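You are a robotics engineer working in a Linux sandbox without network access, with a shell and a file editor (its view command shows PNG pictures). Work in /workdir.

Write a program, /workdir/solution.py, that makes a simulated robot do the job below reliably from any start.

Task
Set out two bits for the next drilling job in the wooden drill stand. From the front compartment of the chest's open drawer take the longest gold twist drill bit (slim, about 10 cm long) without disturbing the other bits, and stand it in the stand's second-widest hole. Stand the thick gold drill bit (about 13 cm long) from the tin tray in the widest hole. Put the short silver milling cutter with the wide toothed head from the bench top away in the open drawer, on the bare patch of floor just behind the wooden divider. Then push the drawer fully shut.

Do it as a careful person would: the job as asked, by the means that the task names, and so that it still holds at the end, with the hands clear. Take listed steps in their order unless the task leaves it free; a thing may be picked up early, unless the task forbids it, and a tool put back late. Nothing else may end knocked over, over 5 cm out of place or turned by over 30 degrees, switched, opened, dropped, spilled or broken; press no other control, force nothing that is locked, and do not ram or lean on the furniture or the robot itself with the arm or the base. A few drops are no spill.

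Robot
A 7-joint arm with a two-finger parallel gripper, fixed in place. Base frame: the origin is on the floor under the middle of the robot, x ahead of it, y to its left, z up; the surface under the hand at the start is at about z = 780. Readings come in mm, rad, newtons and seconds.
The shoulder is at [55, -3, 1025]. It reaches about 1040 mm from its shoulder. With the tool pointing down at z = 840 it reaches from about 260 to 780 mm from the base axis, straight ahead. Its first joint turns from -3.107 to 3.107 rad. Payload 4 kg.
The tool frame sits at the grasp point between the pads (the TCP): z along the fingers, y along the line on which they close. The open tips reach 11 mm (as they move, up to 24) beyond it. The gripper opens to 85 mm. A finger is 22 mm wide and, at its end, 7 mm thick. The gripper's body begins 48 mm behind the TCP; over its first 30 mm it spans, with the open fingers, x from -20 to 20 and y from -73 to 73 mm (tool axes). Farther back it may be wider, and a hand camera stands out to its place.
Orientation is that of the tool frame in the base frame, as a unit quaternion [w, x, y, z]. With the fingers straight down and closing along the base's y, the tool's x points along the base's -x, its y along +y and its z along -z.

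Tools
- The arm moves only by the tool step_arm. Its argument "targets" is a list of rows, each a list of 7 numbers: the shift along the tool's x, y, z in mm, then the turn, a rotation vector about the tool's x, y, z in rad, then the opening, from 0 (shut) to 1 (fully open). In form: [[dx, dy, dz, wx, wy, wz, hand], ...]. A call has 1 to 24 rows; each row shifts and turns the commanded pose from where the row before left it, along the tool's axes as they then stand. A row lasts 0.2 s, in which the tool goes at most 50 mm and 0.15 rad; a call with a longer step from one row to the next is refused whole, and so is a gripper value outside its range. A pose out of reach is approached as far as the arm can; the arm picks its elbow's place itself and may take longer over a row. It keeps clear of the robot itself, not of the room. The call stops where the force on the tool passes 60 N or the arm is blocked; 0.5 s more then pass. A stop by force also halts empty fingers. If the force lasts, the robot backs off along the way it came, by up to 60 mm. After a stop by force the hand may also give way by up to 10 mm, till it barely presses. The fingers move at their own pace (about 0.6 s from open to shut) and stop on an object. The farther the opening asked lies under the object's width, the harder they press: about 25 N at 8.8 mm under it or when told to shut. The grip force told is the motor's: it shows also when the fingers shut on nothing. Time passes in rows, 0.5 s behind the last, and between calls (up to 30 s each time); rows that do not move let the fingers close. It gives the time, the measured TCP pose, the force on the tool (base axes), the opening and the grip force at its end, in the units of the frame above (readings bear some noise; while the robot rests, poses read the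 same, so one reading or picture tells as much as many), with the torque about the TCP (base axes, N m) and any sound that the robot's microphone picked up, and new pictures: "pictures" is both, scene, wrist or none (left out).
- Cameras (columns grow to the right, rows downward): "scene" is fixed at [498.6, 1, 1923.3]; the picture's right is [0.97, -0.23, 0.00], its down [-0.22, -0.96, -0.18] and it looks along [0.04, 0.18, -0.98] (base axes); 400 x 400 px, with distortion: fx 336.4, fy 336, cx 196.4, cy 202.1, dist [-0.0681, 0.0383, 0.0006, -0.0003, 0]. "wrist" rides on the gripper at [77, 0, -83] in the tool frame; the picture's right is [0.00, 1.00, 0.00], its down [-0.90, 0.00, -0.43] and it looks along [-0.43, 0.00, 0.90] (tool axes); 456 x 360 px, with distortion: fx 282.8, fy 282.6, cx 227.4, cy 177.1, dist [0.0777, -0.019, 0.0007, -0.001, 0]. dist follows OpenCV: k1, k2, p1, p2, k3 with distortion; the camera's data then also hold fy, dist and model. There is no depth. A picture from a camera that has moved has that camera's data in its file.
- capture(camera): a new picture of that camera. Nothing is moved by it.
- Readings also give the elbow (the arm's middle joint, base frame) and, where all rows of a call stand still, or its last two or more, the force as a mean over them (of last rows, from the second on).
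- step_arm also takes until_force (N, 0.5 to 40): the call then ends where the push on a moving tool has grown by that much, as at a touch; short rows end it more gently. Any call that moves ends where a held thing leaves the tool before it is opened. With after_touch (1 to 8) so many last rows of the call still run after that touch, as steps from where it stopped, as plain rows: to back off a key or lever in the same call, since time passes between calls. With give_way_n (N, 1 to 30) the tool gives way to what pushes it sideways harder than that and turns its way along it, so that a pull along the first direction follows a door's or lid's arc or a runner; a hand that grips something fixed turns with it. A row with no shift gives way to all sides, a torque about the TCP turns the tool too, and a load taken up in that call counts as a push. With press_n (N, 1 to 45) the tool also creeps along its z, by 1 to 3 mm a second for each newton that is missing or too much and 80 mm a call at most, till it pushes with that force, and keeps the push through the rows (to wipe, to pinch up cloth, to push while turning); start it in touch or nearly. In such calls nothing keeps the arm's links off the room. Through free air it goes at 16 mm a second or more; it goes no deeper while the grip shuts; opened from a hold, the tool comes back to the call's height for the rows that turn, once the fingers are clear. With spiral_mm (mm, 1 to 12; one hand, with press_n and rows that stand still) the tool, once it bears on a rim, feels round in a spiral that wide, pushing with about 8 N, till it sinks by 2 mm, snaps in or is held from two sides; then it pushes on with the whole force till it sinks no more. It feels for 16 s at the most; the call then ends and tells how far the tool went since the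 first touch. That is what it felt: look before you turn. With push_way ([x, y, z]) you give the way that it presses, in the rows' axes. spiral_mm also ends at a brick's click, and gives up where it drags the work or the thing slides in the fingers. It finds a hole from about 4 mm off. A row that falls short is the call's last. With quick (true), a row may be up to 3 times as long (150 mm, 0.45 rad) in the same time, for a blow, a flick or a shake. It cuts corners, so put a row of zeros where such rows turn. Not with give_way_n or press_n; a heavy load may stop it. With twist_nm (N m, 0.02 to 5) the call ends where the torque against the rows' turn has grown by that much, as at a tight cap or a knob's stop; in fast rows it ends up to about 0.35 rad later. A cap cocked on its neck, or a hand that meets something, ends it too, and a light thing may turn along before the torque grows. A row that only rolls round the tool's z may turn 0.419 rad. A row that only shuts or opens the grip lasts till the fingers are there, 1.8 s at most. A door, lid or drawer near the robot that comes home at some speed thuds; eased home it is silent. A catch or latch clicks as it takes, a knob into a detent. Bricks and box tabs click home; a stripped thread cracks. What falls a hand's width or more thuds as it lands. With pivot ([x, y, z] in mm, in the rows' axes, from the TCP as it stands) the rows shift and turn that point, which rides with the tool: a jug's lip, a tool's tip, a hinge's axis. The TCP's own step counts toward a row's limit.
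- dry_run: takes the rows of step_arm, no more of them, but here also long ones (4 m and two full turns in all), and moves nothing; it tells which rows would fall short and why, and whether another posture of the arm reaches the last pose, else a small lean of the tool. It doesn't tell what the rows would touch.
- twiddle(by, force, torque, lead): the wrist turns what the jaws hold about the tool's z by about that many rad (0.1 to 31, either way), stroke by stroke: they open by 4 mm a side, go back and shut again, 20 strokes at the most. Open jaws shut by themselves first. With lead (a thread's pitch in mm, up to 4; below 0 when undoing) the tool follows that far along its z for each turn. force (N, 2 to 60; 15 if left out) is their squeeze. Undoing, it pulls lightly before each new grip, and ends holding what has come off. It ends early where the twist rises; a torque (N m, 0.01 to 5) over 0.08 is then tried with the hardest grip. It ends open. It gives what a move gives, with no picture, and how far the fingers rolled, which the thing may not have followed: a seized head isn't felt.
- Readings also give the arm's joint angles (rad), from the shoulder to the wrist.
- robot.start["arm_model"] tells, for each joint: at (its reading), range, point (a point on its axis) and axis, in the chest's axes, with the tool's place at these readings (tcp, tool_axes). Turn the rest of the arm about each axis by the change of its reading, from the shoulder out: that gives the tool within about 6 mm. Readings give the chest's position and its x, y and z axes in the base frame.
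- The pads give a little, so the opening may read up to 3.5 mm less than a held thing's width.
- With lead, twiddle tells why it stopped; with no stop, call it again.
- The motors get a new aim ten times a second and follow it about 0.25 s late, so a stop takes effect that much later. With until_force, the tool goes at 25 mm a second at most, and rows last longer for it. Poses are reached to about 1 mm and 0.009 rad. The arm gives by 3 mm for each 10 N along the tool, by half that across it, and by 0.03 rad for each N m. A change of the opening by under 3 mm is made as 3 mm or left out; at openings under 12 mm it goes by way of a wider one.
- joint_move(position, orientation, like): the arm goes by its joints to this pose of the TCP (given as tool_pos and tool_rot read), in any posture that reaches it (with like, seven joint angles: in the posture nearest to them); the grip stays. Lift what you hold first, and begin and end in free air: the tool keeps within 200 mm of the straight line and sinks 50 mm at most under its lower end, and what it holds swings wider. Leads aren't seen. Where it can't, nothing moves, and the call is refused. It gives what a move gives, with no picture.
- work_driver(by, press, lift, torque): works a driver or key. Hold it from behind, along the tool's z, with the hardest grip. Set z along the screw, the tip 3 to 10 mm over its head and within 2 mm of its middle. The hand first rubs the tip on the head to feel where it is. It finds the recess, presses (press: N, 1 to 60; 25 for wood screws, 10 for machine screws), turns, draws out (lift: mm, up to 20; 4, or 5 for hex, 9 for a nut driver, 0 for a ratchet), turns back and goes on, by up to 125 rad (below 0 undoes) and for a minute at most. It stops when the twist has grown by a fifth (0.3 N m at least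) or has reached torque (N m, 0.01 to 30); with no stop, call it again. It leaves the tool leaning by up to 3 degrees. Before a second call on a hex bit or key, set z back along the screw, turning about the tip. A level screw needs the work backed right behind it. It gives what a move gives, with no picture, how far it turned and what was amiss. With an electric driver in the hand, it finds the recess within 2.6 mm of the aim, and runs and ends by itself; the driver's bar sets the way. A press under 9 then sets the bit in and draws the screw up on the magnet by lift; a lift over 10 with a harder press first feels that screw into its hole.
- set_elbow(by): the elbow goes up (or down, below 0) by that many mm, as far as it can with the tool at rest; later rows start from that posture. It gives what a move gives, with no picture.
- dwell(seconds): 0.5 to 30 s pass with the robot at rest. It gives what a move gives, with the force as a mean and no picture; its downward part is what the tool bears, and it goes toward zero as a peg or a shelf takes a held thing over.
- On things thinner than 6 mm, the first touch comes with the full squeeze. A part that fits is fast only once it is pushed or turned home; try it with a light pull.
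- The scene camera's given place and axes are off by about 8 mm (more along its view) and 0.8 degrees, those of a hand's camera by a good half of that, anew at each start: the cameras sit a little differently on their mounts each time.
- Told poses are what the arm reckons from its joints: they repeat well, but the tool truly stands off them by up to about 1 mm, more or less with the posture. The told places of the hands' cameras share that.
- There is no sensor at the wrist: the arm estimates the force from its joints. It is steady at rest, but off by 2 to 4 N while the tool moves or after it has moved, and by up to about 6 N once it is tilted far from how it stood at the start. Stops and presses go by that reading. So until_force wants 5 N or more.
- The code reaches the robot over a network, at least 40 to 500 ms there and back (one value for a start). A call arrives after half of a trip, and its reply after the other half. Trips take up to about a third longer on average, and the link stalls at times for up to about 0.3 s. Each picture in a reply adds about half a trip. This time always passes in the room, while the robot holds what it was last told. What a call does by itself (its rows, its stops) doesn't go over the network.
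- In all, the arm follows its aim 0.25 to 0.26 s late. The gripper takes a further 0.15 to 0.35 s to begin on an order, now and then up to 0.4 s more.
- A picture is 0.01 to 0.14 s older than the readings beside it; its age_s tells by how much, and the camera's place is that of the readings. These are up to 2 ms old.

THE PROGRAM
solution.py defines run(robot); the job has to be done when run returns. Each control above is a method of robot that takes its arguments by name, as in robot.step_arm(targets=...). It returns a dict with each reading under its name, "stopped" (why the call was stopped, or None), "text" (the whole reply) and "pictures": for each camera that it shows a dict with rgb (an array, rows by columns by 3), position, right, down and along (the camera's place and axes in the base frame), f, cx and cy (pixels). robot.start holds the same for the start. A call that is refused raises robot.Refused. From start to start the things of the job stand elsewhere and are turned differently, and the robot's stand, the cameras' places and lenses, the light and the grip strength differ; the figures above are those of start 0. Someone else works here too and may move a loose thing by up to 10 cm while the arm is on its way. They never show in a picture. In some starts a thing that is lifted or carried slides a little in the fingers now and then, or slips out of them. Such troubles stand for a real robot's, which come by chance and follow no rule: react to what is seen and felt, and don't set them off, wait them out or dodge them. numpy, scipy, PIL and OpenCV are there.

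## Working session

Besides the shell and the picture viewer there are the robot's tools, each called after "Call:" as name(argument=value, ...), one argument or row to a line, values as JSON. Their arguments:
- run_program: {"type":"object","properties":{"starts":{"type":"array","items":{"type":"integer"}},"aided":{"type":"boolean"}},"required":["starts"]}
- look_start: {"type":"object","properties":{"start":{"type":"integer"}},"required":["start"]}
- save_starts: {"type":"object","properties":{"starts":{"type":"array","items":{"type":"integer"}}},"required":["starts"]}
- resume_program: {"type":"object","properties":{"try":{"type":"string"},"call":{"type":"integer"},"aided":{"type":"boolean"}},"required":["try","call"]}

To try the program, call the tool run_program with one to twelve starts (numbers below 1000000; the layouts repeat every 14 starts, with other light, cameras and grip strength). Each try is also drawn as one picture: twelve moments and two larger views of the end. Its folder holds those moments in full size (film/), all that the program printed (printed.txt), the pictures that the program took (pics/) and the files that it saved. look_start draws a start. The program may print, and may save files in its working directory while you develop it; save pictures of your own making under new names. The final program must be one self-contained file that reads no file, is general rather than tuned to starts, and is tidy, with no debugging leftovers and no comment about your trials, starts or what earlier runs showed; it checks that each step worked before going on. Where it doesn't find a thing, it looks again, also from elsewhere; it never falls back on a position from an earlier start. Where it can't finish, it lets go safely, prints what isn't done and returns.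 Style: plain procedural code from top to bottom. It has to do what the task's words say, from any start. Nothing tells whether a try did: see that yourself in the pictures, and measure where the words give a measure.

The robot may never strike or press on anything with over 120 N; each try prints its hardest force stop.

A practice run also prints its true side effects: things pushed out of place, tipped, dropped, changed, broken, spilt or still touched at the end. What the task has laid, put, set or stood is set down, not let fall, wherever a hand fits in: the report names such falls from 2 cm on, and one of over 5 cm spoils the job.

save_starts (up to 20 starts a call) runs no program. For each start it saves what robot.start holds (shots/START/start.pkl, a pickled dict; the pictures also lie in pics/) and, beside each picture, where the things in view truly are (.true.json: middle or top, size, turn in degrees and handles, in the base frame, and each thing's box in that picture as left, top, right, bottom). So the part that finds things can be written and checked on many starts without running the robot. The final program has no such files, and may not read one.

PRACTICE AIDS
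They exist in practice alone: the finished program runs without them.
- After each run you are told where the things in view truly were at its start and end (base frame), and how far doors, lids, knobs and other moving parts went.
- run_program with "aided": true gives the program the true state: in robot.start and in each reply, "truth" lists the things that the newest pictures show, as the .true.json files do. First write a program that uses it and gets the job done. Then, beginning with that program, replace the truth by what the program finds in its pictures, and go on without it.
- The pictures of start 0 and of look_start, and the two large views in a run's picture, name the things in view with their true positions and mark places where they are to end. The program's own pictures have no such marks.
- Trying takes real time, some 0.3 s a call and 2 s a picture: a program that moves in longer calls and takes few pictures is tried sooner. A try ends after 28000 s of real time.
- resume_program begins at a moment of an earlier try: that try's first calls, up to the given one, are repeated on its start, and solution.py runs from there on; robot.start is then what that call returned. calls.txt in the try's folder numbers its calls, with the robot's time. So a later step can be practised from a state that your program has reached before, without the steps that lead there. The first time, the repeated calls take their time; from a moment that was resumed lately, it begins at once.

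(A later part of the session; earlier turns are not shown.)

```bash
cd /workdir; cat dev/p0_head.py dev/p1_arm.py
```

```text
"""Set two drill bits in the stand, put the cutter away in the drawer and shut the drawer.

Lengths are in mm and, unless a name says otherwise, in the robot's base frame. A pose is a
pair (position of the TCP, rotation matrix of the tool). Everything is found with the hand camera.
"""
import heapq
import itertools
from types import SimpleNamespace as Record

import cv2
import numpy as np
from scipy.ndimage import binary_closing, distance_transform_edt, gaussian_filter, map_coordinates
from scipy.optimize import least_squares
from scipy.spatial.transform import Rotation

UP = np.array([0.0, 0.0, 1.0])
BASE = Record(origin=np.zeros(3), axes=np.eye(3))
BENCH, BENCH_EDGE = 780.0, 190.0

# The hand, in the tool frame.
CAMERA_PLACE = np.array([77.0, 0.0, -83.0])
CAMERA_AXES = np.array([[0.0, -0.90296, -0.42972], [1.0, 0.0, 0.0], [0.0, -0.42972, 0.90296]])
FULL_OPENING = 85.0
FINGER_HALF_WIDTH = 11.0

# The drawer, in its own frame: origin at the middle of the front panel's upper outer edge,
# x into the drawer, y to the left, z up.
PANEL_TOP, PANEL_HALF_WIDTH, PANEL_HEIGHT = BENCH + 359.0, 130.5, 142.0
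INNER_FRONT, INNER_HALF_WIDTH, RIM, FLOOR = 22.0, 120.0, -4.0, -134.0
DEPTHS, ACROSS = np.arange(90.0, 250.0), np.arange(-112.0, 113.0)  # the part of its floor that is mapped

# The stand: a block with a row of five holes.
STAND_LENGTH, STAND_WIDTH, STAND_HEIGHT = 150.0, 50.0, 40.0
HOLE_PITCH, HOLE_DEPTH, HOLE_RADII = 30.0, 30.0, (5.25, 4.25, 3.45)
ENTRY_LEAN = 15.0  # degrees by which a bit leans while its butt finds the hole

# The things to move. Lengths along them count from the butt, the end of the shank; a thing's frame
# has its origin in its middle and x towards its tip or head. A bit is gold from its collar to its point.
# The fingers come with an opening of jaws and reach down to depth below its axis.
SLIM = Record(name="slim gold bit", length=95.0, radius=3.4, girth=4.0, collar=23.6, point=94.3,
              grip_at=55.0, jaws=17.0, depth=3.5, hole=1, least_score=0.33, gold_widths=(5.1, 7.6))
THICK = Record(name="thick gold bit", length=133.0, radius=5.0, girth=5.5, collar=47.5, point=131.5,
               grip_at=60.0, jaws=22.0, depth=3.2, hole=0, least_score=0.28, gold_widths=(7.3, 12.0))
CUTTER = Record(name="milling cutter", length=68.0, radius=6.0, girth=10.0,
                grip_at=33.0, jaws=26.0, depth=5.0, least_score=0.21)
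BUTT_ROUNDING = 1.0  # by so much the outline of a butt falls short of the shank's radius

W = Record()  # the robot, its latest readings and what is known of the room


class Failed(Exception):
    """A step did not work."""


class NoRoom(Failed):
    """The arm cannot get there, or not clear of the room."""


# ---------------------------------------------------------------- geometry

def unit(v):
    return v / np.linalg.norm(v, axis=-1, keepdims=True)


def turn(axis, degrees):
    return Rotation.from_rotvec(np.radians(degrees) * np.asarray(axis, float)).as_matrix()


def rotation_vector(matrix):
    return Rotation.from_matrix(matrix).as_rotvec()


def heading_of(v):
    return np.degrees(np.arctan2(v[1], v[0]))


def level(heading):
    return turn(UP, heading)[:, 0]


def attitude(heading, lean=0.0, side=0.0):
    """Fingers down and camera towards the heading; lean swings the fingers that way, side across it."""
    return turn(UP, heading) @ np.diag([1.0, -1.0, -1.0]) @ turn([1, 0, 0], side) @ turn([0, 1, 0], lean)


def tip_reach(opening):
    """How far the fingertips stand beyond the TCP; they swing on an arc as they close."""
    return -32.5 + np.sqrt(57.0 ** 2 - (opening / 2 - 5.8) ** 2)


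def to_base(frame, local):
    return frame.origin + np.asarray(local, float) @ frame.axes.T


def to_local(frame, points):
    return (np.asarray(points, float) - frame.origin) @ frame.axes


def in_drawer(point):
    return point[2] > PANEL_TOP + FLOOR - 20


def hole_place(hole):
    """Where a hole, counted from the widest, lies in the stand's frame."""
    return np.array([(2 - hole) * HOLE_PITCH, 0.0, 0.0])

# ---------------------------------------------------------------- the arm and its clearance

def arm_model(start):
    model, chest = start["arm_model"], np.array(start["chest position"])
    axes = np.array(start["chest axes"]).T
    return Record(at=np.array(model["at"]), range=np.array(model["range"]),
                  points=np.array(model["point"]) @ axes.T + chest, axes=unit(np.array(model["axis"]) @ axes.T),
                  tcp=axes @ model["tcp"] + chest,
                  tool=Rotation.from_matrix(axes @ np.array(model["tool_axes"]).T).as_matrix())


def forward(joints):
    """TCP, tool axes, joint points and joint axes for a stack of postures."""
    joints = np.atleast_2d(joints)
    count = len(joints)
    own = Rotation.from_rotvec(((joints - W.arm.at)[..., None] * W.arm.axes).reshape(-1, 3))
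    own = own.as_matrix().reshape(count, 7, 3, 3)
    rot, shift = np.tile(np.eye(3), (count, 1, 1)), np.zeros((count, 3))
    points, axes = np.zeros((count, 7, 3)), np.zeros((count, 7, 3))
    for i in range(7):
        points[:, i] = rot @ W.arm.points[i] + shift
        axes[:, i] = rot @ W.arm.axes[i]
        rot = rot @ own[:, i]
        shift = points[:, i] - rot @ W.arm.points[i]
    return rot @ W.arm.tcp + shift, rot @ W.arm.tool, points, axes


def solve_posture(position, rot, seed):
    """The elbow-up posture near the seed that reaches the pose, or None."""
    joints, used = np.array(seed, float), [0, 1, 3, 4, 5, 6]
    joints[0] -= joints[2]
    joints[2] = 0.0
    for _ in range(30):
        tcp, tool, points, axes = (part[0] for part in forward(joints))
        error = np.r_[(position - tcp) / 300, rotation_vector(rot @ tool.T)]
        if np.abs(error).max() < 1e-3:
            return joints if joints[3] > 0 else None
        jacobian = np.vstack([np.cross(axes, tcp - points).T / 300, axes.T])[:, used]
        step = jacobian.T @ np.linalg.solve(jacobian @ jacobian.T + 1e-4 * np.eye(6), error)
        joints[used] += step * min(1.0, 0.6 / np.abs(step).max())
    return None


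def posture_now():
    """The arm's posture as it would be with the elbow right up."""
    joints = solve_posture(W.position, W.rot, W.joints)
    return W.joints if joints is None else joints


def joint_margin(joints):
    return min((joints - W.arm.range[:, 0]).min(), (W.arm.range[:, 1] - joints).min())


def postures(position, rot):
    """The postures (wrist flipped or not) that reach the pose within the joints' ranges."""
    wrist = position - 309.0 * rot[:, 2] - W.arm.points[0]
    joints = solve_posture(position, rot, [np.arctan2(wrist[1], wrist[0]), 0.4, 0, 1.4, 0.1, 1.0, 0])
    if joints is None:
        return []
    flipped = joints + [0, 0, 0, 0, np.pi, -2 * joints[5], np.pi]
    wrapped = [(q + np.pi) % (2 * np.pi) - np.pi for q in (joints, flipped)]
    return [q for q in wrapped if joint_margin(q) > 0.06 and (q[5] > 0 or abs(q[4]) < 2)]


def hand_balls(opening):
    """Balls (x, y, z, radius) in the tool frame that cover the hand, save for its fingertips."""
    half = opening / 2
    balls = [(0, 0, z, r) for z, r in ((-88, 40), (-120, 39), (-155, 39), (-190, 39), (-225, 39), (-265, 45), (-309, 55))]
    balls += [(84, 0, -100, 20), (60, 0, -120, 15), (66, 0, -152, 15)]
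    for s in (-1, 1):
        balls += [(66, 33 * s, -152, 15), (-52, 10 * s, -96, 9), (-52, 10 * s, -119, 9)]
        for x in (-7, 7):
            balls += [(x, s * (53 + half / 4), -72, 11), (x, s * (36 + half / 2), -50, 12), (x, s * (17 + half), -27, 12)]
    return np.array(balls, float)


def tip_balls(opening, held):
    """Balls that cover the fingertips and what they hold."""
    half, reach = opening / 2, tip_reach(opening)
    balls = [(x * wide, s * (half + out), reach - back, r) for x in (-1, 1) for s in (-1, 1)
             for wide, out, back, r in ((7, 3, 4, 4), (4, 6, 16, 7.5), (4, 6, 28, 7.5))]
    if held is not None:
        balls += [(*(held.butt + s * held.along), held.kind.girth) for s in np.linspace(0, held.kind.length, 12)]
    return np.array(balls, float)


def chest_boxes(hollow):
    """The chest as boxes (frame, low corner, high corner); hollow leaves the drawer's inside free."""
    if W.drawer is None:
        return []
    wide, gap = PANEL_HALF_WIDTH, W.drawer.out
    parts = [((gap, -150, 6), (gap + 400, 150, 270)), ((gap, -150, -400), (gap + 400, 150, -PANEL_HEIGHT)),
             ((gap - 33, -65, 88), (gap, 65, 100)),  # the handle of the drawer above
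             ((-33, -65, -59), (0, 65, -47))]  # the drawer's own handle
    if hollow:
        parts += [((0, -wide, -PANEL_HEIGHT), (INNER_FRONT, wide, RIM)),
                  ((0, -wide, -PANEL_HEIGHT), (gap + 400, -INNER_HALF_WIDTH, RIM)),
                  ((0, INNER_HALF_WIDTH, -PANEL_HEIGHT), (gap + 400, wide, RIM))]
    else:
        parts += [((0, -wide, -PANEL_HEIGHT), (gap + 400, wide, 0))]
    return [(W.drawer, low, high) for low, high in parts]


def obstacles(working):
    """What no part of the hand may touch, and the surfaces that its fingertips may touch at work."""
    walls, floors = chest_boxes(hollow=working), [(BASE, (-2000, -2000, 0), (2000, 2000, BENCH + 12))]
    if W.drawer is not None:
        walls.append((W.drawer, (W.drawer.out, -2000, -400), (2000, 2000, -120)))  # things at the back of the bench
        floors.append((W.drawer, (0, -PANEL_HALF_WIDTH, -PANEL_HEIGHT), (600, PANEL_HALF_WIDTH, FLOOR + 25)))
    if W.stand is not None:
        corner = np.array([STAND_LENGTH / 2, STAND_WIDTH / 2, 0])
        walls.append((W.stand, -corner - STAND_HEIGHT * UP, corner))
        walls += [(W.stand, hole_place(hole) - (4, 4, 0), hole_place(hole) + (4, 4, height)) for hole, height in W.standing.items()]
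    return walls, floors


def ball_clearance(centres, radii, boxes):
    gaps = np.full(centres.shape[:-1], np.inf)
    for frame, low, high in boxes:
        local = to_local(frame, centres)
        outside = np.maximum(np.array(low) - local, local - np.array(high))
        distance = np.linalg.norm(np.maximum(outside, 0), axis=-1) + np.minimum(outside.max(-1), 0)
        gaps = np.minimum(gaps, distance - radii)
    return gaps.min()


def hand_clearance(tcp, tool, opening, held, working):
    """Least distance of the hand from the room, over a stack of poses."""
    walls, floors = obstacles(working)
    parts = ((hand_balls(opening), walls + floors), (tip_balls(opening, held), walls if working else walls + floors))
    return min(ball_clearance(tcp[:, None] + np.einsum("nij,kj->nki", tool, balls[:, :3]), balls[:, 3], boxes)
               for balls, boxes in parts)


def forearm_clearance(joints):
    points = forward(joints)[2]
    centres = points[:, None, 3] + np.linspace(0, 1, 7)[:, None] * (points[:, None, 5] - points[:, None, 3])
    return ball_clearance(centres, 52.0, sum(obstacles(False), []))


def clearance(joints):
    """Least distance of the arm, with the hand as it is, from the room, over a stack of postures."""
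    tcp, tool, _, _ = forward(joints)
    return min(hand_clearance(tcp, tool, W.opening, W.held, False), forearm_clearance(joints))


def between(poses):
    """The poses and some on the straight ways between them, as stacks of positions and axes."""
    tcp, tool = [poses[0][0]], [poses[0][1]]
    for (here, axes), (position, rot) in zip(poses, poses[1:]):
        shares = np.arange(1, 4)[:, None] / 3
        tcp += list(here + shares * (position - here))
        tool += list(axes @ Rotation.from_rotvec(shares * rotation_vector(axes.T @ rot)).as_matrix())
    return np.array(tcp), np.array(tool)


def follow(joints, poses):
    """The postures that the arm passes from this one through the poses, or None if it can't."""
    path = [joints]
    for position, rot in poses:
        joints = solve_posture(position, rot, joints)
        if joints is None or joint_margin(joints) < 0.04 or joints[5] * path[0][5] < 0.04 or np.abs(joints - path[-1]).max() > 1:
            return None
        path.append(joints)


def choose(plans, opening, held=None):
    """The plan that leaves hand and arm the most room for its cost, with the posture that it begins in.

    A plan holds poses, of which the first lies in free air, and a cost.
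    """
    for plan in plans:
        tcp, tool = between(plan.poses)
        plan.room = min(hand_clearance(tcp, tool, opening, held, True), hand_clearance(tcp[:1], tool[:1], opening, held, False) - 12, 20)
        plan.merit = 7 * np.sqrt(max(plan.room, 0)) - plan.cost
    best, best_score = None, -np.inf
    for plan in sorted((plan for plan in plans if plan.room > 0), key=lambda plan: -plan.merit):
        if plan.merit <= best_score:
            break
        for joints in postures(*plan.poses[0]):
            path = follow(joints, plan.poses)
            if path is None or forearm_clearance(path) < 15:
                continue
            cramped = max(0.25 - min(map(joint_margin, path)), 0) + max(0.4 - np.abs(path[:, 5]).min(), 0)
            score = plan.merit - 40 * cramped - 5 * (joints[5] < 0) - 3 * (abs(joints[4]) > 2)
            if score > best_score and route(posture_now(), joints):
                best, best_score, plan.joints = plan, score, joints
    if best is None:
        raise NoRoom("the arm has no room there")
    return best


def leg_length(start, goal):
    return np.linalg.norm((goal - start) * [2, 2, 1, 2, 1, 1, 0.3]) + 0.3


def edge_risk(x):
    """The more, the nearer to the bench's edge the hand takes its load."""
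    return 0.0 if W.held is None else max(BENCH_EDGE + 110 - x, 0) / 40


def leg_risk(start, goal, wanted):
    path = np.linspace(start, goal, int(np.abs(goal - start).max() / 0.05) + 2)
    return np.inf if clearance(path) < wanted else edge_risk(forward(path)[0][:, 0].min())


def route(start, goal):
    """Postures that lead clear of the room from start to goal, raised ones if need be; none if there is no way.

    The wrist is bent over to its other side only in the plane of the arm, where it does so smoothly.
    """
    wanted = min(25.0, clearance(np.array([start, goal])) - 3)
    flips = start[5] * goal[5] < 0
    if not flips and leg_risk(start, goal, wanted) == 0:
        return [goal]
    stops = [start, goal]
    if min(start[5], goal[5]) < 0:
        stops += [np.array([azimuth, 0.15, 0, 2.0, 0, wrist, 0]) for azimuth in (0.85, 1.1, 1.4, -0.7) for wrist in (0.45, -0.45)]
    ends = [q if q[5] > 0 else np.array([np.clip(q[0], -0.7, 1.1), 0, 0, 0, 0, 0, 0]) for q in (start, goal)]
    for middle in np.linspace(*ends, 3):
        for shoulder, elbow, wrist in ((-0.3, 1.55, 1.4), (-0.25, 1.9, 1.2), (0.1, 1.9, 0.8), (0.1, 1.2, 1.4), (0.4, 1.4, 1.1)):
            stops += [np.array([middle[0], shoulder, 0, elbow, bend, wrist, middle[6]]) for bend in {0.0, middle[4]}]
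    stops += [end + (swing, -rise, 0, fold, 0, 0, 0) for end in (start, goal) for swing in (-0.3, 0, 0.3)
              for rise, fold in ((0.1, 0.1), (0.35, 0), (0.35, 0.35), (0.7, 0.45))]
    stops = stops[:2] + [q for q in stops[2:] if joint_margin(q) > 0.06 and clearance(q) >= wanted]
    queue, done = [(0.0, [0], True)], set()
    while queue:
        cost, way, checked = heapq.heappop(queue)
        if way[-1] in done or cost == np.inf:
            continue
        if not checked:
            heapq.heappush(queue, (cost + leg_risk(stops[way[-2]], stops[way[-1]], wanted), way, True))
            continue
        if way[-1] == 1:
            return [stops[i] for i in way[1:]]
        done.add(way[-1])
        a = stops[way[-1]]
        for i, b in enumerate(stops):
            if i not in done and (a[5] * b[5] > 0 or np.allclose(np.delete(a, 5), np.delete(b, 5))):
                heapq.heappush(queue, (cost + leg_length(a, b), way + [i], False))
    return []


# ---------------------------------------------------------------- moving

def note(reply):
    """Keep the readings. The camera's place is the finer record of the pose, so it is preferred."""
    w, x, y, z = reply["tool_rot"]
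    W.rot = Rotation.from_quat([x, y, z, w]).as_matrix()
    W.position = np.array(reply["tool_pos"]) + W.offset
    W.joints, W.opening = np.array(reply["joint angles"]), reply["opening"]
    W.force, W.stopped = np.array(reply["ft_force"]), reply["stopped"]
    picture = (reply.get("pictures") or {}).get("wrist")
    if picture is not None:
        W.rot = told_axes(picture) @ CAMERA_AXES.T
        W.position = picture["position"] - W.rot @ CAMERA_PLACE
        W.offset += 0.3 * (W.position - reply["tool_pos"] - W.offset)
    return reply


def told_axes(picture):
    return Rotation.from_matrix(np.array([picture["right"], picture["down"], picture["along"]]).T).as_matrix()


def still_rows(count):
    return [[0.0] * 6 + [W.hand]] * count


def set_opening(opening):
    W.hand = float(np.clip(opening / FULL_OPENING, 0, 1))
    note(W.robot.step_arm(targets=still_rows(3)))


def holding(kind):
    return W.hand == 0 and 2 * kind.radius - 3.5 < W.opening < 2 * kind.radius + 1.5


def move_through(poses, speed=200.0, **options):
    """Go straight from pose to pose. Tells whether a touch or a stop ended the move."""
    rows, places, here, axes = [], [], W.position, W.rot
    for position, rot in poses:
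        shift, swing = position - here, rotation_vector(axes.T @ rot)
        count = int(np.ceil(max(np.linalg.norm(shift) / (0.2 * speed), np.linalg.norm(swing) / 0.13, 1)))
        for i in range(count):
            turned = axes @ Rotation.from_rotvec(swing * i / count).as_matrix()
            rows.append([*(turned.T @ shift / count).tolist(), *(swing / count).tolist(), W.hand])
            places.append(here + shift * (i + 1) / count)
        here, axes = position, rot
    for i in range(0, len(rows), 24):
        note(W.robot.step_arm(targets=rows[i:i + 24], **options))
        if W.held is not None and not holding(W.held.kind):
            raise Failed(f"the {W.held.kind.name} slipped out")
        if W.stopped:
            return True
        if np.linalg.norm(W.position - places[i:i + 24][-1]) > 20:
            raise NoRoom("the arm did not reach its pose")
    return False


def move(position, rot=None, speed=200.0, **options):
    return move_through([(position, W.rot if rot is None else rot)], speed, **options)


def glide_through(poses, speed=200.0):
    """A move through free air, which has to arrive."""
    if move_through(poses, speed) or np.linalg.norm(W.position - poses[-1][0]) > 4 and move_through(poses[-1:], speed):
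        raise Failed(f"the arm was {W.stopped}")


def glide(position, rot=None, speed=200.0):
    glide_through([(position, W.rot if rot is None else rot)], speed)


def jump(joints):
    """Go to a posture by the joints. Tells whether the arm found a way."""
    tcp, tool, _, _ = forward(joints)
    x, y, z, w = Rotation.from_matrix(tool[0]).as_quat().tolist()
    try:
        reply = W.robot.joint_move(position=(tcp[0] - W.offset).tolist(), orientation=[w, x, y, z], like=joints.tolist())
    except W.robot.Refused:
        return False
    return not note(reply)["stopped"]


def way_to(goal):
    """Poses through free air to a posture: the tool follows the way that an even turn of the joints gives it."""
    here, poses = posture_now(), []
    for stop in route(here, goal):
        tcp, tool, _, _ = forward(np.linspace(here, stop, 30))
        length = np.linalg.norm(np.diff(tcp, axis=0), axis=1).max() / 38
        angle = Rotation.from_matrix(tool[:-1].transpose(0, 2, 1) @ tool[1:]).magnitude().max() / 0.125
        tcp, tool, _, _ = forward(np.linspace(here, stop, int(29 * max(length, angle)) + 2)[1:])
        poses += zip(tcp, tool)
        here = stop
    if not poses:
        raise NoRoom("the arm finds no way there")
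    return poses


def travel(goal):
    """Go to a posture. The arm picks its own joints on the way; where these run out, plan anew."""
    for tries_left in (2, 1, 0):
        try:
            glide_through(way_to(goal))
            break
        except NoRoom:
            DEBUG('REPLAN', W.joints, goal)
            if not tries_left:
                raise
    if abs(W.joints[2]) > 0.2 and abs(W.joints[1]) > 0.2:
        note(W.robot.set_elbow(by=100))
```

```bash
cd /workdir; cat dev/p2_see.py dev/p3_find.py
```

```text
# ---------------------------------------------------------------- pictures

def look():
    """A picture from the hand camera at rest, as logarithms of its colours, with the hand's pose."""
    return view_of(note(W.robot.step_arm(targets=still_rows(3), pictures="wrist"))["pictures"]["wrist"])


def view_of(picture):
    colours = np.log(picture["rgb"].astype(np.float32) + 12)
    return Record(colours=colours, origin=W.position, axes=W.rot, opening=W.opening, held=W.held)


def camera_of(view):
    """Place and axes of the camera, with the correction for how it sits on its mount."""
    axes = CAMERA_AXES @ Rotation.from_rotvec(np.radians(W.mount[3:])).as_matrix()
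    return to_base(view, CAMERA_PLACE + W.mount[:3]), view.axes @ axes


def project(view, points):
    """Pixels (column, row) of points; those far outside the field of view land off the picture."""
    place, axes = camera_of(view)
    local = (points - place) @ axes
    depth = np.maximum(local[..., 2], 0.7 * np.hypot(local[..., 0], local[..., 1]) + 1e-6)
    x, y = local[..., 0] / depth, local[..., 1] / depth
    k1, k2, p1, p2, k3 = W.lens["dist"]
    r = x * x + y * y
    gain = 1 + r * (k1 + r * (k2 + r * k3))
    return np.stack([W.lens["cx"] + W.lens["f"] * (x * gain + 2 * p1 * x * y + p2 * (r + 2 * x * x)),
                     W.lens["cy"] + W.lens["fy"] * (y * gain + 2 * p2 * x * y + p1 * (r + 2 * y * y))], -1)


def sample(image, pixels):
    flat = pixels.reshape(-1, 2)[:, ::-1].T
    layers = [map_coordinates(layer, flat, order=1, mode="nearest") for layer in np.atleast_3d(image).transpose(2, 0, 1)]
    return np.stack(layers, -1).reshape(pixels.shape[:-1] + image.shape[2:])


def free_of_hand(view, pixels):
    """Whether the pixels lie in the picture and show neither the hand nor what it holds."""
    half, reach, parts = view.opening / 2, tip_reach(view.opening), []
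    for s in (-1, 1):
        finger = ((half - 1, reach + 1), (half + 8, reach + 1), (half + 15, reach - 8), (half + 15, -15), (half - 1, -15))
        link = ((half + 2, reach - 36), (half + 20, reach - 36), (20, -70), (72, -70))
        parts += [[(x, s * y, z) for x in (-wide, wide) for y, z in outline] for wide, outline in ((12, finger), (17, link))]
    if view.held is not None:
        ends = view.held.butt + np.outer((0, view.held.kind.length + 10), view.held.along)
        parts.append([end + (0, s * (view.held.kind.girth + 1), 0) for end in ends for s in (-1, 1)])
    mask = np.ones(view.colours.shape[:2], np.uint8)
    for part in parts:
        cv2.fillConvexPoly(mask, cv2.convexHull(project(view, to_base(view, part)).astype(np.int32)), 0)
    mask[:2] = mask[-2:] = mask[:, :2] = mask[:, -2:] = 0
    return sample(mask, pixels) > 0


def edge_marks(view, points, outward, reach, polarity=0):
    """Seek the edges that lie at the points, within so many pixels across them.

    outward holds, per point, the edge's tangent and a direction across it. With polarity 1 the
    picture has to get brighter that way; with 0 any change of colour counts.
    Gives the pixels of the edges, their normals and their strengths.
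    """
    pixels = project(view, points)
    tangent = unit(project(view, points + 0.1 * outward[:, 0]) - pixels)
    normal = tangent[:, ::-1] * [1, -1]
    normal *= np.sign(((project(view, points + 0.1 * outward[:, 1]) - pixels) * normal).sum(1))[:, None]
    offsets = np.arange(-reach, reach + 0.01, 0.125)
    line = pixels[:, None] + offsets[:, None] * normal[:, None]
    smooth = np.exp(gaussian_filter(view.colours, (0.7, 0.7, 0)))
    beyond, before = sample(smooth, line + 0.8 * normal[:, None]), sample(smooth, line - 0.8 * normal[:, None])
    change = (beyond - before) / (beyond + before).mean(1, keepdims=True)
    strength = polarity * change.mean(-1) if polarity else np.linalg.norm(change, axis=-1) / np.sqrt(3)
    best = gaussian_filter(strength, (0, 2), mode="nearest").argmax(1)
    inside = (best > 0) & (best < len(offsets) - 1)
    return pixels + offsets[best, None] * normal, normal, strength[np.arange(len(best)), best] * inside


def fit_edges(model, values, reaches, spread):
    """Adjust the values so that the model's edges lie on those in the pictures.

    model(values) lists (view, points, outward, polarity); spread tells how far each value may stray.
    Gives the values and the share of the edge points that agree.
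    """
    first = values = np.array(values, float)
    for reach in reaches:
        marks = [edge_marks(*edge[:3], reach, edge[3]) for edge in model(values)]
        weight = np.minimum(np.concatenate([strength for _, _, strength in marks]).clip(0) / 0.05, 1)

        def misfit(trial):
            across = [((project(view, points) - found) * normal).sum(1)
                      for (view, points, _, _), (found, normal, _) in zip(model(trial), marks)]
            return np.r_[np.concatenate(across) * weight / (0.12 * reach), (trial - first) / spread]

        result = least_squares(misfit, values, loss="soft_l1", max_nfev=30)
        values = result.x
    return values, np.mean((weight > 0.4) & (np.abs(result.fun[:len(weight)]) * 0.12 * reach < 0.8))


def circle(centre, radius, across, along, angles):
    """Edge points of a circle in the plane of two directions, with their tangents and outward directions."""
    c, s = np.cos(np.radians(angles))[:, None], np.sin(np.radians(angles))[:, None]
    outward = c * across + s * along
    return centre + radius * outward, np.stack([c * along - s * across, outward], 1)


def line(start, end, across, count):
    """Edge points of a straight line, with their tangents and a direction across it."""
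    start, end = np.array(start, float), np.array(end, float)
    return np.linspace(start, end, count), np.tile([unit(end - start), across], (count, 1, 1))


def placed(frame, edges):
    """Edges given in a frame, as one edge in the base frame."""
    points, outward = (np.concatenate(part) for part in zip(*edges))
    return to_base(frame, points), outward @ frame.axes.T


def in_sight(view, points):
    """Whether the points show in the picture, hidden neither by the hand nor by the chest."""
    seen = free_of_hand(view, project(view, points))
    bottom = [] if W.drawer is None else [(W.drawer, (0, -130, -PANEL_HEIGHT), (600, 130, FLOOR - 2))]
    for frame, low, high in chest_boxes(hollow=True) + bottom:
        eye = to_local(frame, camera_of(view)[0])
        way = to_local(frame, points) - eye + 1e-9
        near, far = (np.array(low) - eye) / way, (np.array(high) - eye) / way
        enter, leave = np.minimum(near, far).max(-1), np.maximum(near, far).min(-1)
        seen &= (enter > leave) | (enter > 0.99) | (leave < 0)
    return seen


def top_view(view, frame, xs, ys, z):
    """The picture as it lies on a plane of the frame, a row per y, and where it is of use."""
    x, y = np.meshgrid(xs, ys)
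    points = to_base(frame, np.stack([x, y, 0 * x + z], -1))
    return sample(view.colours, project(view, points)), in_sight(view, points)


def brightness(colours):
    return colours.mean(-1)


def warmth(colours):
    return colours[..., 0] - colours[..., 2]


def steeliness(colours, step):
    """High for bare steel, which is bright, cool and full of glints; step is the size of a pixel."""
    grey = brightness(colours)
    return grey - 2 * warmth(colours) + 3 * np.abs(grey - gaussian_filter(grey, 2.5 / step))


def goldness(colours, most=0.9):
    """High for gold, but not for orange wood, red paint or green plastic."""
    return np.minimum(warmth(colours), 4 * colours[..., 1] - 2 * colours[..., 0] - 2 * colours[..., 2]).clip(-0.2, most)


def search(view, feature, pattern, centre, span, step, headings=range(0, 360, 3), size=90):
    """Seek a pattern in the level plane through the centre, up to span from it.

    pattern(mean) rates a place by the means of the feature in boxes (x from, x to, y from, y to)
    that reach up to size from it. Gives the best place as a frame, with its score.
    """
    border, half = int(size / step) + 1, int(span / step)
    grid = np.arange(-half - border, half + border + 1) * step
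    colours, usable = top_view(view, Record(origin=centre, axes=BASE.axes), grid, grid, 0.0)
    best = Record(score=-np.inf)
    if usable.sum() < 20:
        return best
    image = feature(colours)
    image = np.where(usable, image - np.median(image[usable]), 0).astype(np.float32)
    for heading in headings:
        rotation = cv2.getRotationMatrix2D((half + border,) * 2, float(heading), 1.0)
        sums = cv2.integral(cv2.warpAffine(image, rotation, image.shape), sdepth=cv2.CV_32F)

        def mean(*box):
            left, right, low, high = (border + int(np.floor(side / step + 1.0)) for side in box)
            corner = lambda row, column: sums[row:row + 2 * half + 1, column:column + 2 * half + 1]
            total = corner(high, right) - corner(low, right) - corner(high, left) + corner(low, left)
            return total / max((right - left) * (high - low), 1)

        _, score, _, place = cv2.minMaxLoc(pattern(mean))
        if score > best.score:
            axes = turn(UP, heading)
            best = Record(score=score, origin=centre + axes[:, :2] @ (np.array(place) - half) * step, axes=axes)
    return best


def weakest(*cues):
    """Rates by the weakest of the cues, and a little by the others."""
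    return 0.7 * np.minimum.reduce(cues) + 0.3 * sum(cues) / len(cues)

# ---------------------------------------------------------------- finding things

def finger_edges(opening):
    """The outline of the open fingertips as the camera sees it, in the tool frame."""
    edges = []
    for s in (-1, 1):
        y = s * opening / 2
        edges += [line((-11, y, -20), (-11, y, 4), (-1, 0, 0), 14), line((-5, y, 11), (5, y, 11), (0, 0, 1), 8),
                  line((9.95, y + 1.5 * s, 9.1), (9.95, y + 5 * s, 9.1), (0.82, 0, 0.58), 5)]
    return placed(BASE, edges)


def find_camera(views):
    """Find where the camera sits from the open fingers. Gives a view that shows just them."""
    fingers = Record(colours=np.mean([view.colours for view in views], 0), origin=BASE.origin, axes=BASE.axes)
    points, outward = finger_edges(views[0].opening)
    W.mount = np.zeros(6)
    shifts = np.mgrid[-9:9.1:0.75, -9:9.1:0.75, -9:9.1:0.75].reshape(3, -1).T
    grey = fingers.colours.mean(-1)
    beyond, before = (sample(grey, project(fingers, points + side * outward[:, 1] - shifts[:, None])) for side in (0.9, -0.9))
    W.mount[:3] = shifts[np.clip(beyond - before, -0.2, 0.5).mean(1).argmax()]

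    def model(mount):
        W.mount = mount
        return [(fingers, points, outward, 1)]

    W.mount, _ = fit_edges(model, W.mount, (3, 2), np.array([5, 5, 5, 0.1, 0.1, 0.1]))
    return fingers


def stand_pattern(mean):
    """A pale block with its widest holes at the front end."""
    top = [mean(x, x + 46, y, y + 13) for x in (-70, -23, 24) for y in (-21, 8)]
    wood = np.minimum.reduce(top)
    around = [mean(-70, 70, 29, 50), mean(-70, 70, -50, -29), mean(79, 89, -22, 22), mean(-89, -79, -22, 22)]
    holes = [mean(x - r, x + r, -r, r) for x, r in ((60, 3.5), (30, 3), (0, 2.5))]
    return weakest(wood, 2 * wood - around[0] - around[1], 2 * wood - around[2] - around[3], wood - sum(holes) / 3) \
        + 0.1 * (wood - holes[0]) - 0.1 * sum(around) / 4


def bit_pattern(mean, kind):
    """Gold flutes of the bit's length and width, and a shank that is not gold."""
    r, first, last = kind.radius, kind.collar - kind.length / 2, kind.length / 2
    beside = lambda a, b: (mean(a, b, r + 1, r + 4) + mean(a, b, -r - 4, -r - 1)) / 2
    marks = np.linspace(first, last - 5, 5)
    ridges = [mean(a, b, -r, r) - beside(a, b) for a, b in zip(marks, marks[1:])]
    flanks = [mean(first, last - 5, *band) - beside(first, last - 5) for band in ((0.55 * r, r), (-r, -0.55 * r))]
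    step = mean(first, first + 10, -r, r) - mean(first - 12, first, -r, r)
    return weakest(*ridges, 1.4 * flanks[0], 1.4 * flanks[1], step) + 0.2 * step


def cutter_pattern(mean, plainness):
    """A shiny shank, a thin neck and a wide head; plainness tells how much it counts that the ground round it is even."""
    shank = [mean(a, a + 15, -4, 4) - np.maximum(mean(a, a + 15, 7, 12), mean(a, a + 15, -12, -7)) for a in (-33, -18, -3)]
    ears = [mean(25, 33, *side) - (mean(14, 22, *side) + mean(36, 42, *side)) / 2 for side in ((4, 10), (-10, -4))]
    butt = mean(-33, -25, -4, 4) - mean(-44, -36, -5, 5)
    ground = [mean(a, a + 22, *side) for a in (-34, -11, 12) for side in ((13, 21), (-21, -13))]
    ground += [mean(-50, -40, -10, 10), mean(40, 50, -10, 10)]
    return weakest(*shank, *ears, butt) - plainness * np.ptp(ground, axis=0)


def drawer_pattern(mean):
    """The bright upper edges of the front panel and of the side walls."""
    cues = []
    for s in (-1, 1):
        half, rim, outside = sorted((0, 115 * s)), sorted((121 * s, 129 * s)), sorted((132 * s, 140 * s))
        top = mean(1, 21, *half)
        cues += [top - mean(-9, -1, *half), top - mean(24, 34, *half), mean(5, 120, *rim) - mean(5, 120, *outside)]
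    return weakest(*(np.minimum(cue, 0.4) for cue in cues))


def fit_frame(frame, edges, views, reaches):
    """Shift and turn a level frame till its edges lie on those in the views. Gives it, with the share that agrees."""
    def moved(values):
        return Record(origin=frame.origin + [values[0], values[1], 0], axes=turn(UP, values[2]) @ frame.axes)

    def model(values):
        points, outward = placed(moved(values), edges)
        return [(view, points[seen], outward[seen], 0) for view, seen in shown if seen.any()]

    shown = [(view, in_sight(view, placed(frame, edges)[0] + UP)) for view in views]
    if sum(seen.sum() for _, seen in shown) < 12:
        return frame, 0.0
    values, share = fit_edges(model, np.zeros(3), reaches, np.array([8, 8, 4]))
    return moved(values), share


def drawer_edges():
    edges = [line((x, -112, z), (x, 112, z), (1, 0, 0), 20) for x, z in ((0, 0), (INNER_FRONT, RIM))]
    for y in (-PANEL_HALF_WIDTH, -INNER_HALF_WIDTH, INNER_HALF_WIDTH, PANEL_HALF_WIDTH):
        edges.append(line((30, y, RIM), (150, y, RIM), (0, 1, 0), 14))
    return edges


def stand_edges():
    """The outline of the stand's top and of its empty holes."""
    x, y = STAND_LENGTH / 2, STAND_WIDTH / 2
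    edges = [line((8 - x, s * y, 0), (x - 8, s * y, 0), (0, s, 0), 12) for s in (-1, 1)]
    edges += [line((s * x, 6 - y, 0), (s * x, y - 6, 0), (s, 0, 0), 6) for s in (-1, 1)]
    for hole, radius in enumerate(HOLE_RADII):
        if hole not in W.standing:
            edges.append(circle(hole_place(hole), radius, BASE.axes[0], BASE.axes[1], np.arange(0, 360, 30)))
    return edges


def measure_out(views):
    """How far the drawer stands out: where the lower edge of the drawer above crosses it."""
    xs, changes = np.arange(100, 300, 0.5), []
    x, y = np.meshgrid(xs, np.arange(-60, 61, 4.0))
    for view in views:
        colours = sample(view.colours, project(view, to_base(W.drawer, np.stack([x, y, 0 * x + 6], -1))))
        changes.append(np.linalg.norm(colours[:, 8:] - colours[:, :-8], axis=-1))
    edge = np.percentile(np.concatenate(changes), 25, axis=0)
    if edge.max() < 0.3:
        raise Failed("the front of the chest is not to be seen")
    return xs[4 + edge.argmax()]


def fit_bit(bit, views):
    """Lay the outline of a bit's gold part on the pictures. Gives its frame; its height takes two of them."""
    kind = bit.kind
    stations = np.linspace(kind.collar + 3, kind.length - 9, 24) - kind.length / 2
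    golden = [Record(**{**vars(view), "colours": -goldness(view.colours)[..., None]}) for view in views]

    def moved(values):
        axes = bit.axes @ turn(UP, values[3]) @ turn([0, 1, 0], values[4])
        return Record(kind=kind, origin=to_base(bit, values[:3]), axes=axes)

    def outlines(values):
        frame, edges = moved(values), []
        along = frame.axes[:, 0]
        for view in golden:
            side = unit(np.cross(along, camera_of(view)[0] - frame.origin))
            ends = frame.origin + stations[[0, -1], None] * along
            parts = [line(*(ends + s * values[5] * side), s * side, len(stations)) for s in (-1, 1)]
            collar = frame.origin + (kind.collar - kind.length / 2) * along + 0.9 * kind.radius * np.cross(side, along)
            parts.append(line(collar - 0.4 * kind.radius * side, collar + 0.4 * kind.radius * side, -along, 5))
            edges.append((view, *placed(BASE, parts), 1))
        return edges

    def model(values):
        return [(view, points[seen], outward[seen], 1) for (view, points, outward, _), seen in zip(outlines(values), shown) if seen.any()]

    first = [0, 0, 0, 0, 0, kind.radius]
    shown = [in_sight(view, points) for view, points, _, _ in outlines(first)]
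    if sum(seen.sum() for seen in shown) < 16:
        return bit
    spread = np.array([4, 4, 8, 5, 8, 1]) if len(views) > 1 else np.array([4, 4, 0.01, 5, 0.01, 1])
    values, share = fit_edges(model, first, (6, 4, 3), spread)
    DEBUG('fit', len(views), values, share)
    return moved(values)


def shank_contrast(view, kind, frame):
    """How plainly a shank shows behind the gold part of a bit in this frame."""
    collar = kind.collar - kind.length / 2
    colours, _ = top_view(view, frame, np.arange(collar - 21, collar - 3), np.arange(-kind.radius - 3, kind.radius + 3.1, 0.5), 0.0)
    across = np.median(brightness(colours), axis=1)
    return np.abs(np.diff(gaussian_filter(across, 1))).sum()


def gold_fits(view, kind, frame):
    """Whether the gold part of the bit in this frame is as wide and, where it lies free, as long as that of its kind."""
    xs = np.arange(kind.collar - 25, kind.length + 25)
    colours, _ = top_view(view, frame, xs - kind.length / 2, np.arange(-kind.radius - 6, kind.radius + 6.1, 0.25), 0.0)
    yellow = np.exp(colours) @ [1, 1, -2]
    across = yellow[:, (xs > kind.collar + 3) & (xs < kind.length - 20)].mean(1)
    half = (across.max() + np.percentile(across, 20)) / 2
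    width, length = 0.25 * np.sum(across > half), np.ptp(xs[yellow.max(0) > half])
    blur = max(np.linalg.norm(frame.origin - camera_of(view)[0]) - 280, 0) / 200
    DEBUG('   gold', width, length)
    return kind.gold_widths[0] < width < kind.gold_widths[1] + blur and (
        kind is THICK or in_drawer(frame.origin) or length < kind.length - kind.collar + 5)


def painted_out(view, kind, frame):
    """The view with a grey stroke over the thing in this frame."""
    ends = project(view, to_base(frame, [(s * kind.length / 2, 0, 0) for s in (-1, 1)]))
    thickness = int(np.linalg.norm(ends[1] - ends[0]) * 9 / kind.length) + 1
    colours = cv2.line(view.colours.copy(), *ends.astype(int).tolist(), [float(view.colours.mean())] * 3, thickness)
    return Record(**{**vars(view), "colours": colours})


def match(kind, view, centre, span, step, headings=range(0, 360, 3)):
    """The frame in the level plane through the centre that best fits a thing of this kind, with its score."""
    if kind is CUTTER:
        feature, pattern = lambda colours: steeliness(colours, step), lambda mean: cutter_pattern(mean, 0.5 if span > 20 else 0.0)
    else:
        feature, pattern = goldness, lambda mean: bit_pattern(mean, kind)
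    return Record(kind=kind, **vars(search(view, feature, pattern, centre, span, step, headings)))


def recognise(kind, view, centre, span, step=1.0):
    """The frame of the thing of this kind in the level plane through the centre, or None."""
    for _ in range(3):
        found = match(kind, view, centre, span, step)
        DEBUG('recognise', kind.name, round(found.score, 2), getattr(found, 'origin', None))
        if found.score < kind.least_score:
            break
        if kind is CUTTER:
            if in_sight(view, to_base(found, [(x, 0, 0) for x in (-30, 0, 30)])).all():
                return found
        elif gold_fits(view, kind, found):
            # The gold part looks alike from both ends, so the shank decides.
            headings = heading_of(found.axes[:, 0]) + np.array([177, 180, 183])
            other = match(kind, view, to_base(found, (kind.collar - 2, 0, 0)), 10, step, headings)
            DEBUG('   shank', [(round(f.score, 2), round(float(shank_contrast(view, kind, f)), 2)) for f in (found, other)])
            return max(found, other, key=lambda frame: frame.score + 0.15 * shank_contrast(view, kind, frame))
        view = painted_out(view, kind, found)
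    return None


def is_bare(colours, usable):
    """A map that tells where a top view shows an even surface."""
    grey = brightness(colours)
    return usable & (gaussian_filter(np.abs(gaussian_filter(grey, 1) - gaussian_filter(grey, 4)), 1.5) < 0.04)


def widest_gap(bare):
    """Row, column and radius of the largest circle that is bare on the map."""
    room = distance_transform_edt(np.pad(bare, 1))[1:-1, 1:-1]
    return *np.unravel_index(room.argmax(), room.shape), room.max()


def bare_floor(view):
    """A map of the drawer's floor, a row per mm across it, that tells where it is bare."""
    return is_bare(*top_view(view, W.drawer, DEPTHS, ACROSS, FLOOR + 3))


def find_patch(view):
    """Where to lay the cutter on the bare floor behind the divider, in the drawer's frame; None if there is no such floor."""
    bare = bare_floor(view)
    row, column, radius = widest_gap(bare)
    front = column - np.argmin(bare[row, column::-1])
    wood = np.median(warmth(top_view(view, W.drawer, DEPTHS[front] - np.arange(20), ACROSS, FLOOR + 19)[0]), axis=0)
    right, left = row - np.argmin(bare[row::-1, column]), row + np.argmin(bare[row:, column])
    DEBUG('patch', DEPTHS[front], ACROSS[right], ACROSS[left], radius, wood.max() - wood.min())
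    if radius < 20 or left - right < CUTTER.length or wood.max() - wood.min() < 0.15:
        return None
    # A little towards the drawer's middle, where the hand has more room.
    return np.array([DEPTHS[front] + 29, 0.85 * (ACROSS[left] + ACROSS[right]) / 2, FLOOR])


def patch_is_covered(view):
    """Whether something as large as the cutter lies on the patch."""
    patch = bare_floor(view)[np.ix_(np.abs(ACROSS - W.patch[1]) < 40, np.abs(DEPTHS - W.patch[0]) < 25)]
    DEBUG('covered', np.sum(patch.mean(1) < 0.8))
    return np.sum(patch.mean(1) < 0.8) > 0.6 * CUTTER.length


def hold_of(kind, tilt, slide=0.0, deeper=0.0):
    """How a thing lies in the hand, with its tip tilted so many degrees towards the wrist."""
    along = turn([0, 1, 0], tilt)[:, 0]
    crossing = np.array([0, 0, tip_reach(2 * kind.radius) - kind.depth - deeper])
    return Record(kind=kind, tilt=tilt, slide=slide, along=along, butt=crossing - (kind.grip_at - slide) * along)


def gold_rows(view):
    """The rows of the picture in which the gold part of the held bit begins and ends."""
    kind, rows = W.held.kind, np.arange(5, 350)
    axis = W.held.butt + np.linspace(kind.length + 30, -20, 30)[:, None] * W.held.along
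    middle, flank = (project(view, to_base(view, axis + (0, y, 0))) for y in (0, kind.radius))
    centre, half = np.interp(rows, middle[:, 1], middle[:, 0]), np.interp(rows, middle[:, 1], flank[:, 0] - middle[:, 0])
    gold = gaussian_filter(goldness(view.colours, 1.3), 0.8)

    def band(first, last):
        columns = centre[:, None] + half[:, None] * np.linspace(first, last, 9)
        return sample(gold, np.stack(np.broadcast_arrays(columns, rows[:, None]), -1))

    background = np.maximum(np.maximum(band(1.4, 2).mean(1), band(-2, -1.4).mean(1)) + 0.15, np.median(gold) + 0.33)
    total = np.cumsum(np.clip(np.percentile(band(-0.7, 0.7), 70, axis=1) - background, -0.25, 0.25))
    gain = total - np.minimum.accumulate(total)
    if gain.max() < 8:
        raise Failed("the bit in the hand is not to be made out")
    return rows[gain.argmax()] + 0.5, rows[total[:gain.argmax()].argmin()] + 0.5


def mark_rows(held):
    """The rows in which the camera sees the collar (where the gold begins), the tip and the butt of a held bit."""
    kind, facing = held.kind, np.cross(held.along, [0, -1, 0])
    marks = ((kind.collar, kind.radius), (kind.point, 0.0), (0.0, kind.radius - BUTT_ROUNDING))
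    return project(BASE, np.array([held.butt + up * held.along + out * facing for up, out in marks]))[:, 1]


def fit_hold(rows, drop=None):
    """How the bit lies in the hand, from the rows of its marks, and how badly these agree.

    The row of its butt and how far that hangs below the TCP, where they are known, make it exact.
    """
    def misfit(values):
        held = hold_of(W.held.kind, *values)
        errors = [*((mark_rows(held)[:len(rows)] - rows) / [1.5, 2.0, 0.3][:len(rows)]), values[2] / 0.7]
        if drop is not None:
            return errors + [(-(W.rot @ held.butt)[2] - drop) / 0.3]
        turned = (held.tilt - W.held.tilt) / 2
        return errors + [turned / np.hypot(1, turned / 2)]

    result = least_squares(misfit, [W.held.tilt, W.held.slide, 0.0])
    DEBUG('hold', np.array(rows), result.x, result.fun, W.gripped_tilt)
    held = hold_of(W.held.kind, *result.x)
    if abs(held.tilt - W.gripped_tilt) < 3:  # so small a turn may as well be an error of the camera
        held.tilt = (held.tilt + W.gripped_tilt) / 2
    return held, np.linalg.norm(result.fun)


def butt_row(view, expected):
    """The row, near the expected one, in which the butt of the held bit ends against the pale stand."""
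    rows = expected + np.arange(-18, 18.1, 0.25)
    columns = project(BASE, W.held.butt)[0] + np.arange(-2, 2.1)
    grey = sample(np.exp(view.colours).mean(-1), np.stack(np.broadcast_arrays(columns, rows[:, None]), -1)).mean(1)
    rise = gaussian_filter(grey, 4, order=1) / grey.mean()
    DEBUG('butt', rows[rise.argmax()] - expected, rise.max() * 100)
    if rise.max() < 0.006:
        raise Failed("the butt of the bit is not to be made out")
    return rows[rise.argmax()] + 0.2


def measure_hole(view, hole, centre):
    """Where the hole that is expected at the centre truly lies."""
    r = HOLE_RADII[hole]

    def model(values):
        points, outward = circle(np.r_[values[:2], centre[2]], values[2], BASE.axes[0], BASE.axes[1], np.arange(0, 360, 15))
        return [(view, points, outward, 1)]

    values, share = fit_edges(model, [*centre[:2], r], (5, 3, 1.5), np.array([4, 4, 0.5]))
    DEBUG('hole', values[:2] - centre[:2], round(values[2], 2), round(share, 2))
    if share < 0.6 or abs(values[2] - r) > 0.45:
        raise Failed("the hole is not where it was expected")
    return np.r_[values[:2], centre[2]]


def stands(view, kind, hole):
    """Whether the picture shows the gold of the bit upright over the hole."""
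    heights = np.linspace(max(kind.collar - HOLE_DEPTH, 0) + 8, kind.length - HOLE_DEPTH - 6, 20)
    points = hole + heights[:, None, None] * UP + np.arange(-3, 3.1)[:, None] * view.axes[:, 1]
    gold = goldness(view.colours)
    seen = in_sight(view, points[:, 3])
    golden = sample(gold, project(view, points)).max(1) > np.median(gold) + 0.4
    DEBUG('stands', seen.sum(), golden[seen].mean())
    return seen.sum() >= 5 and golden[seen].mean() > 0.75
```

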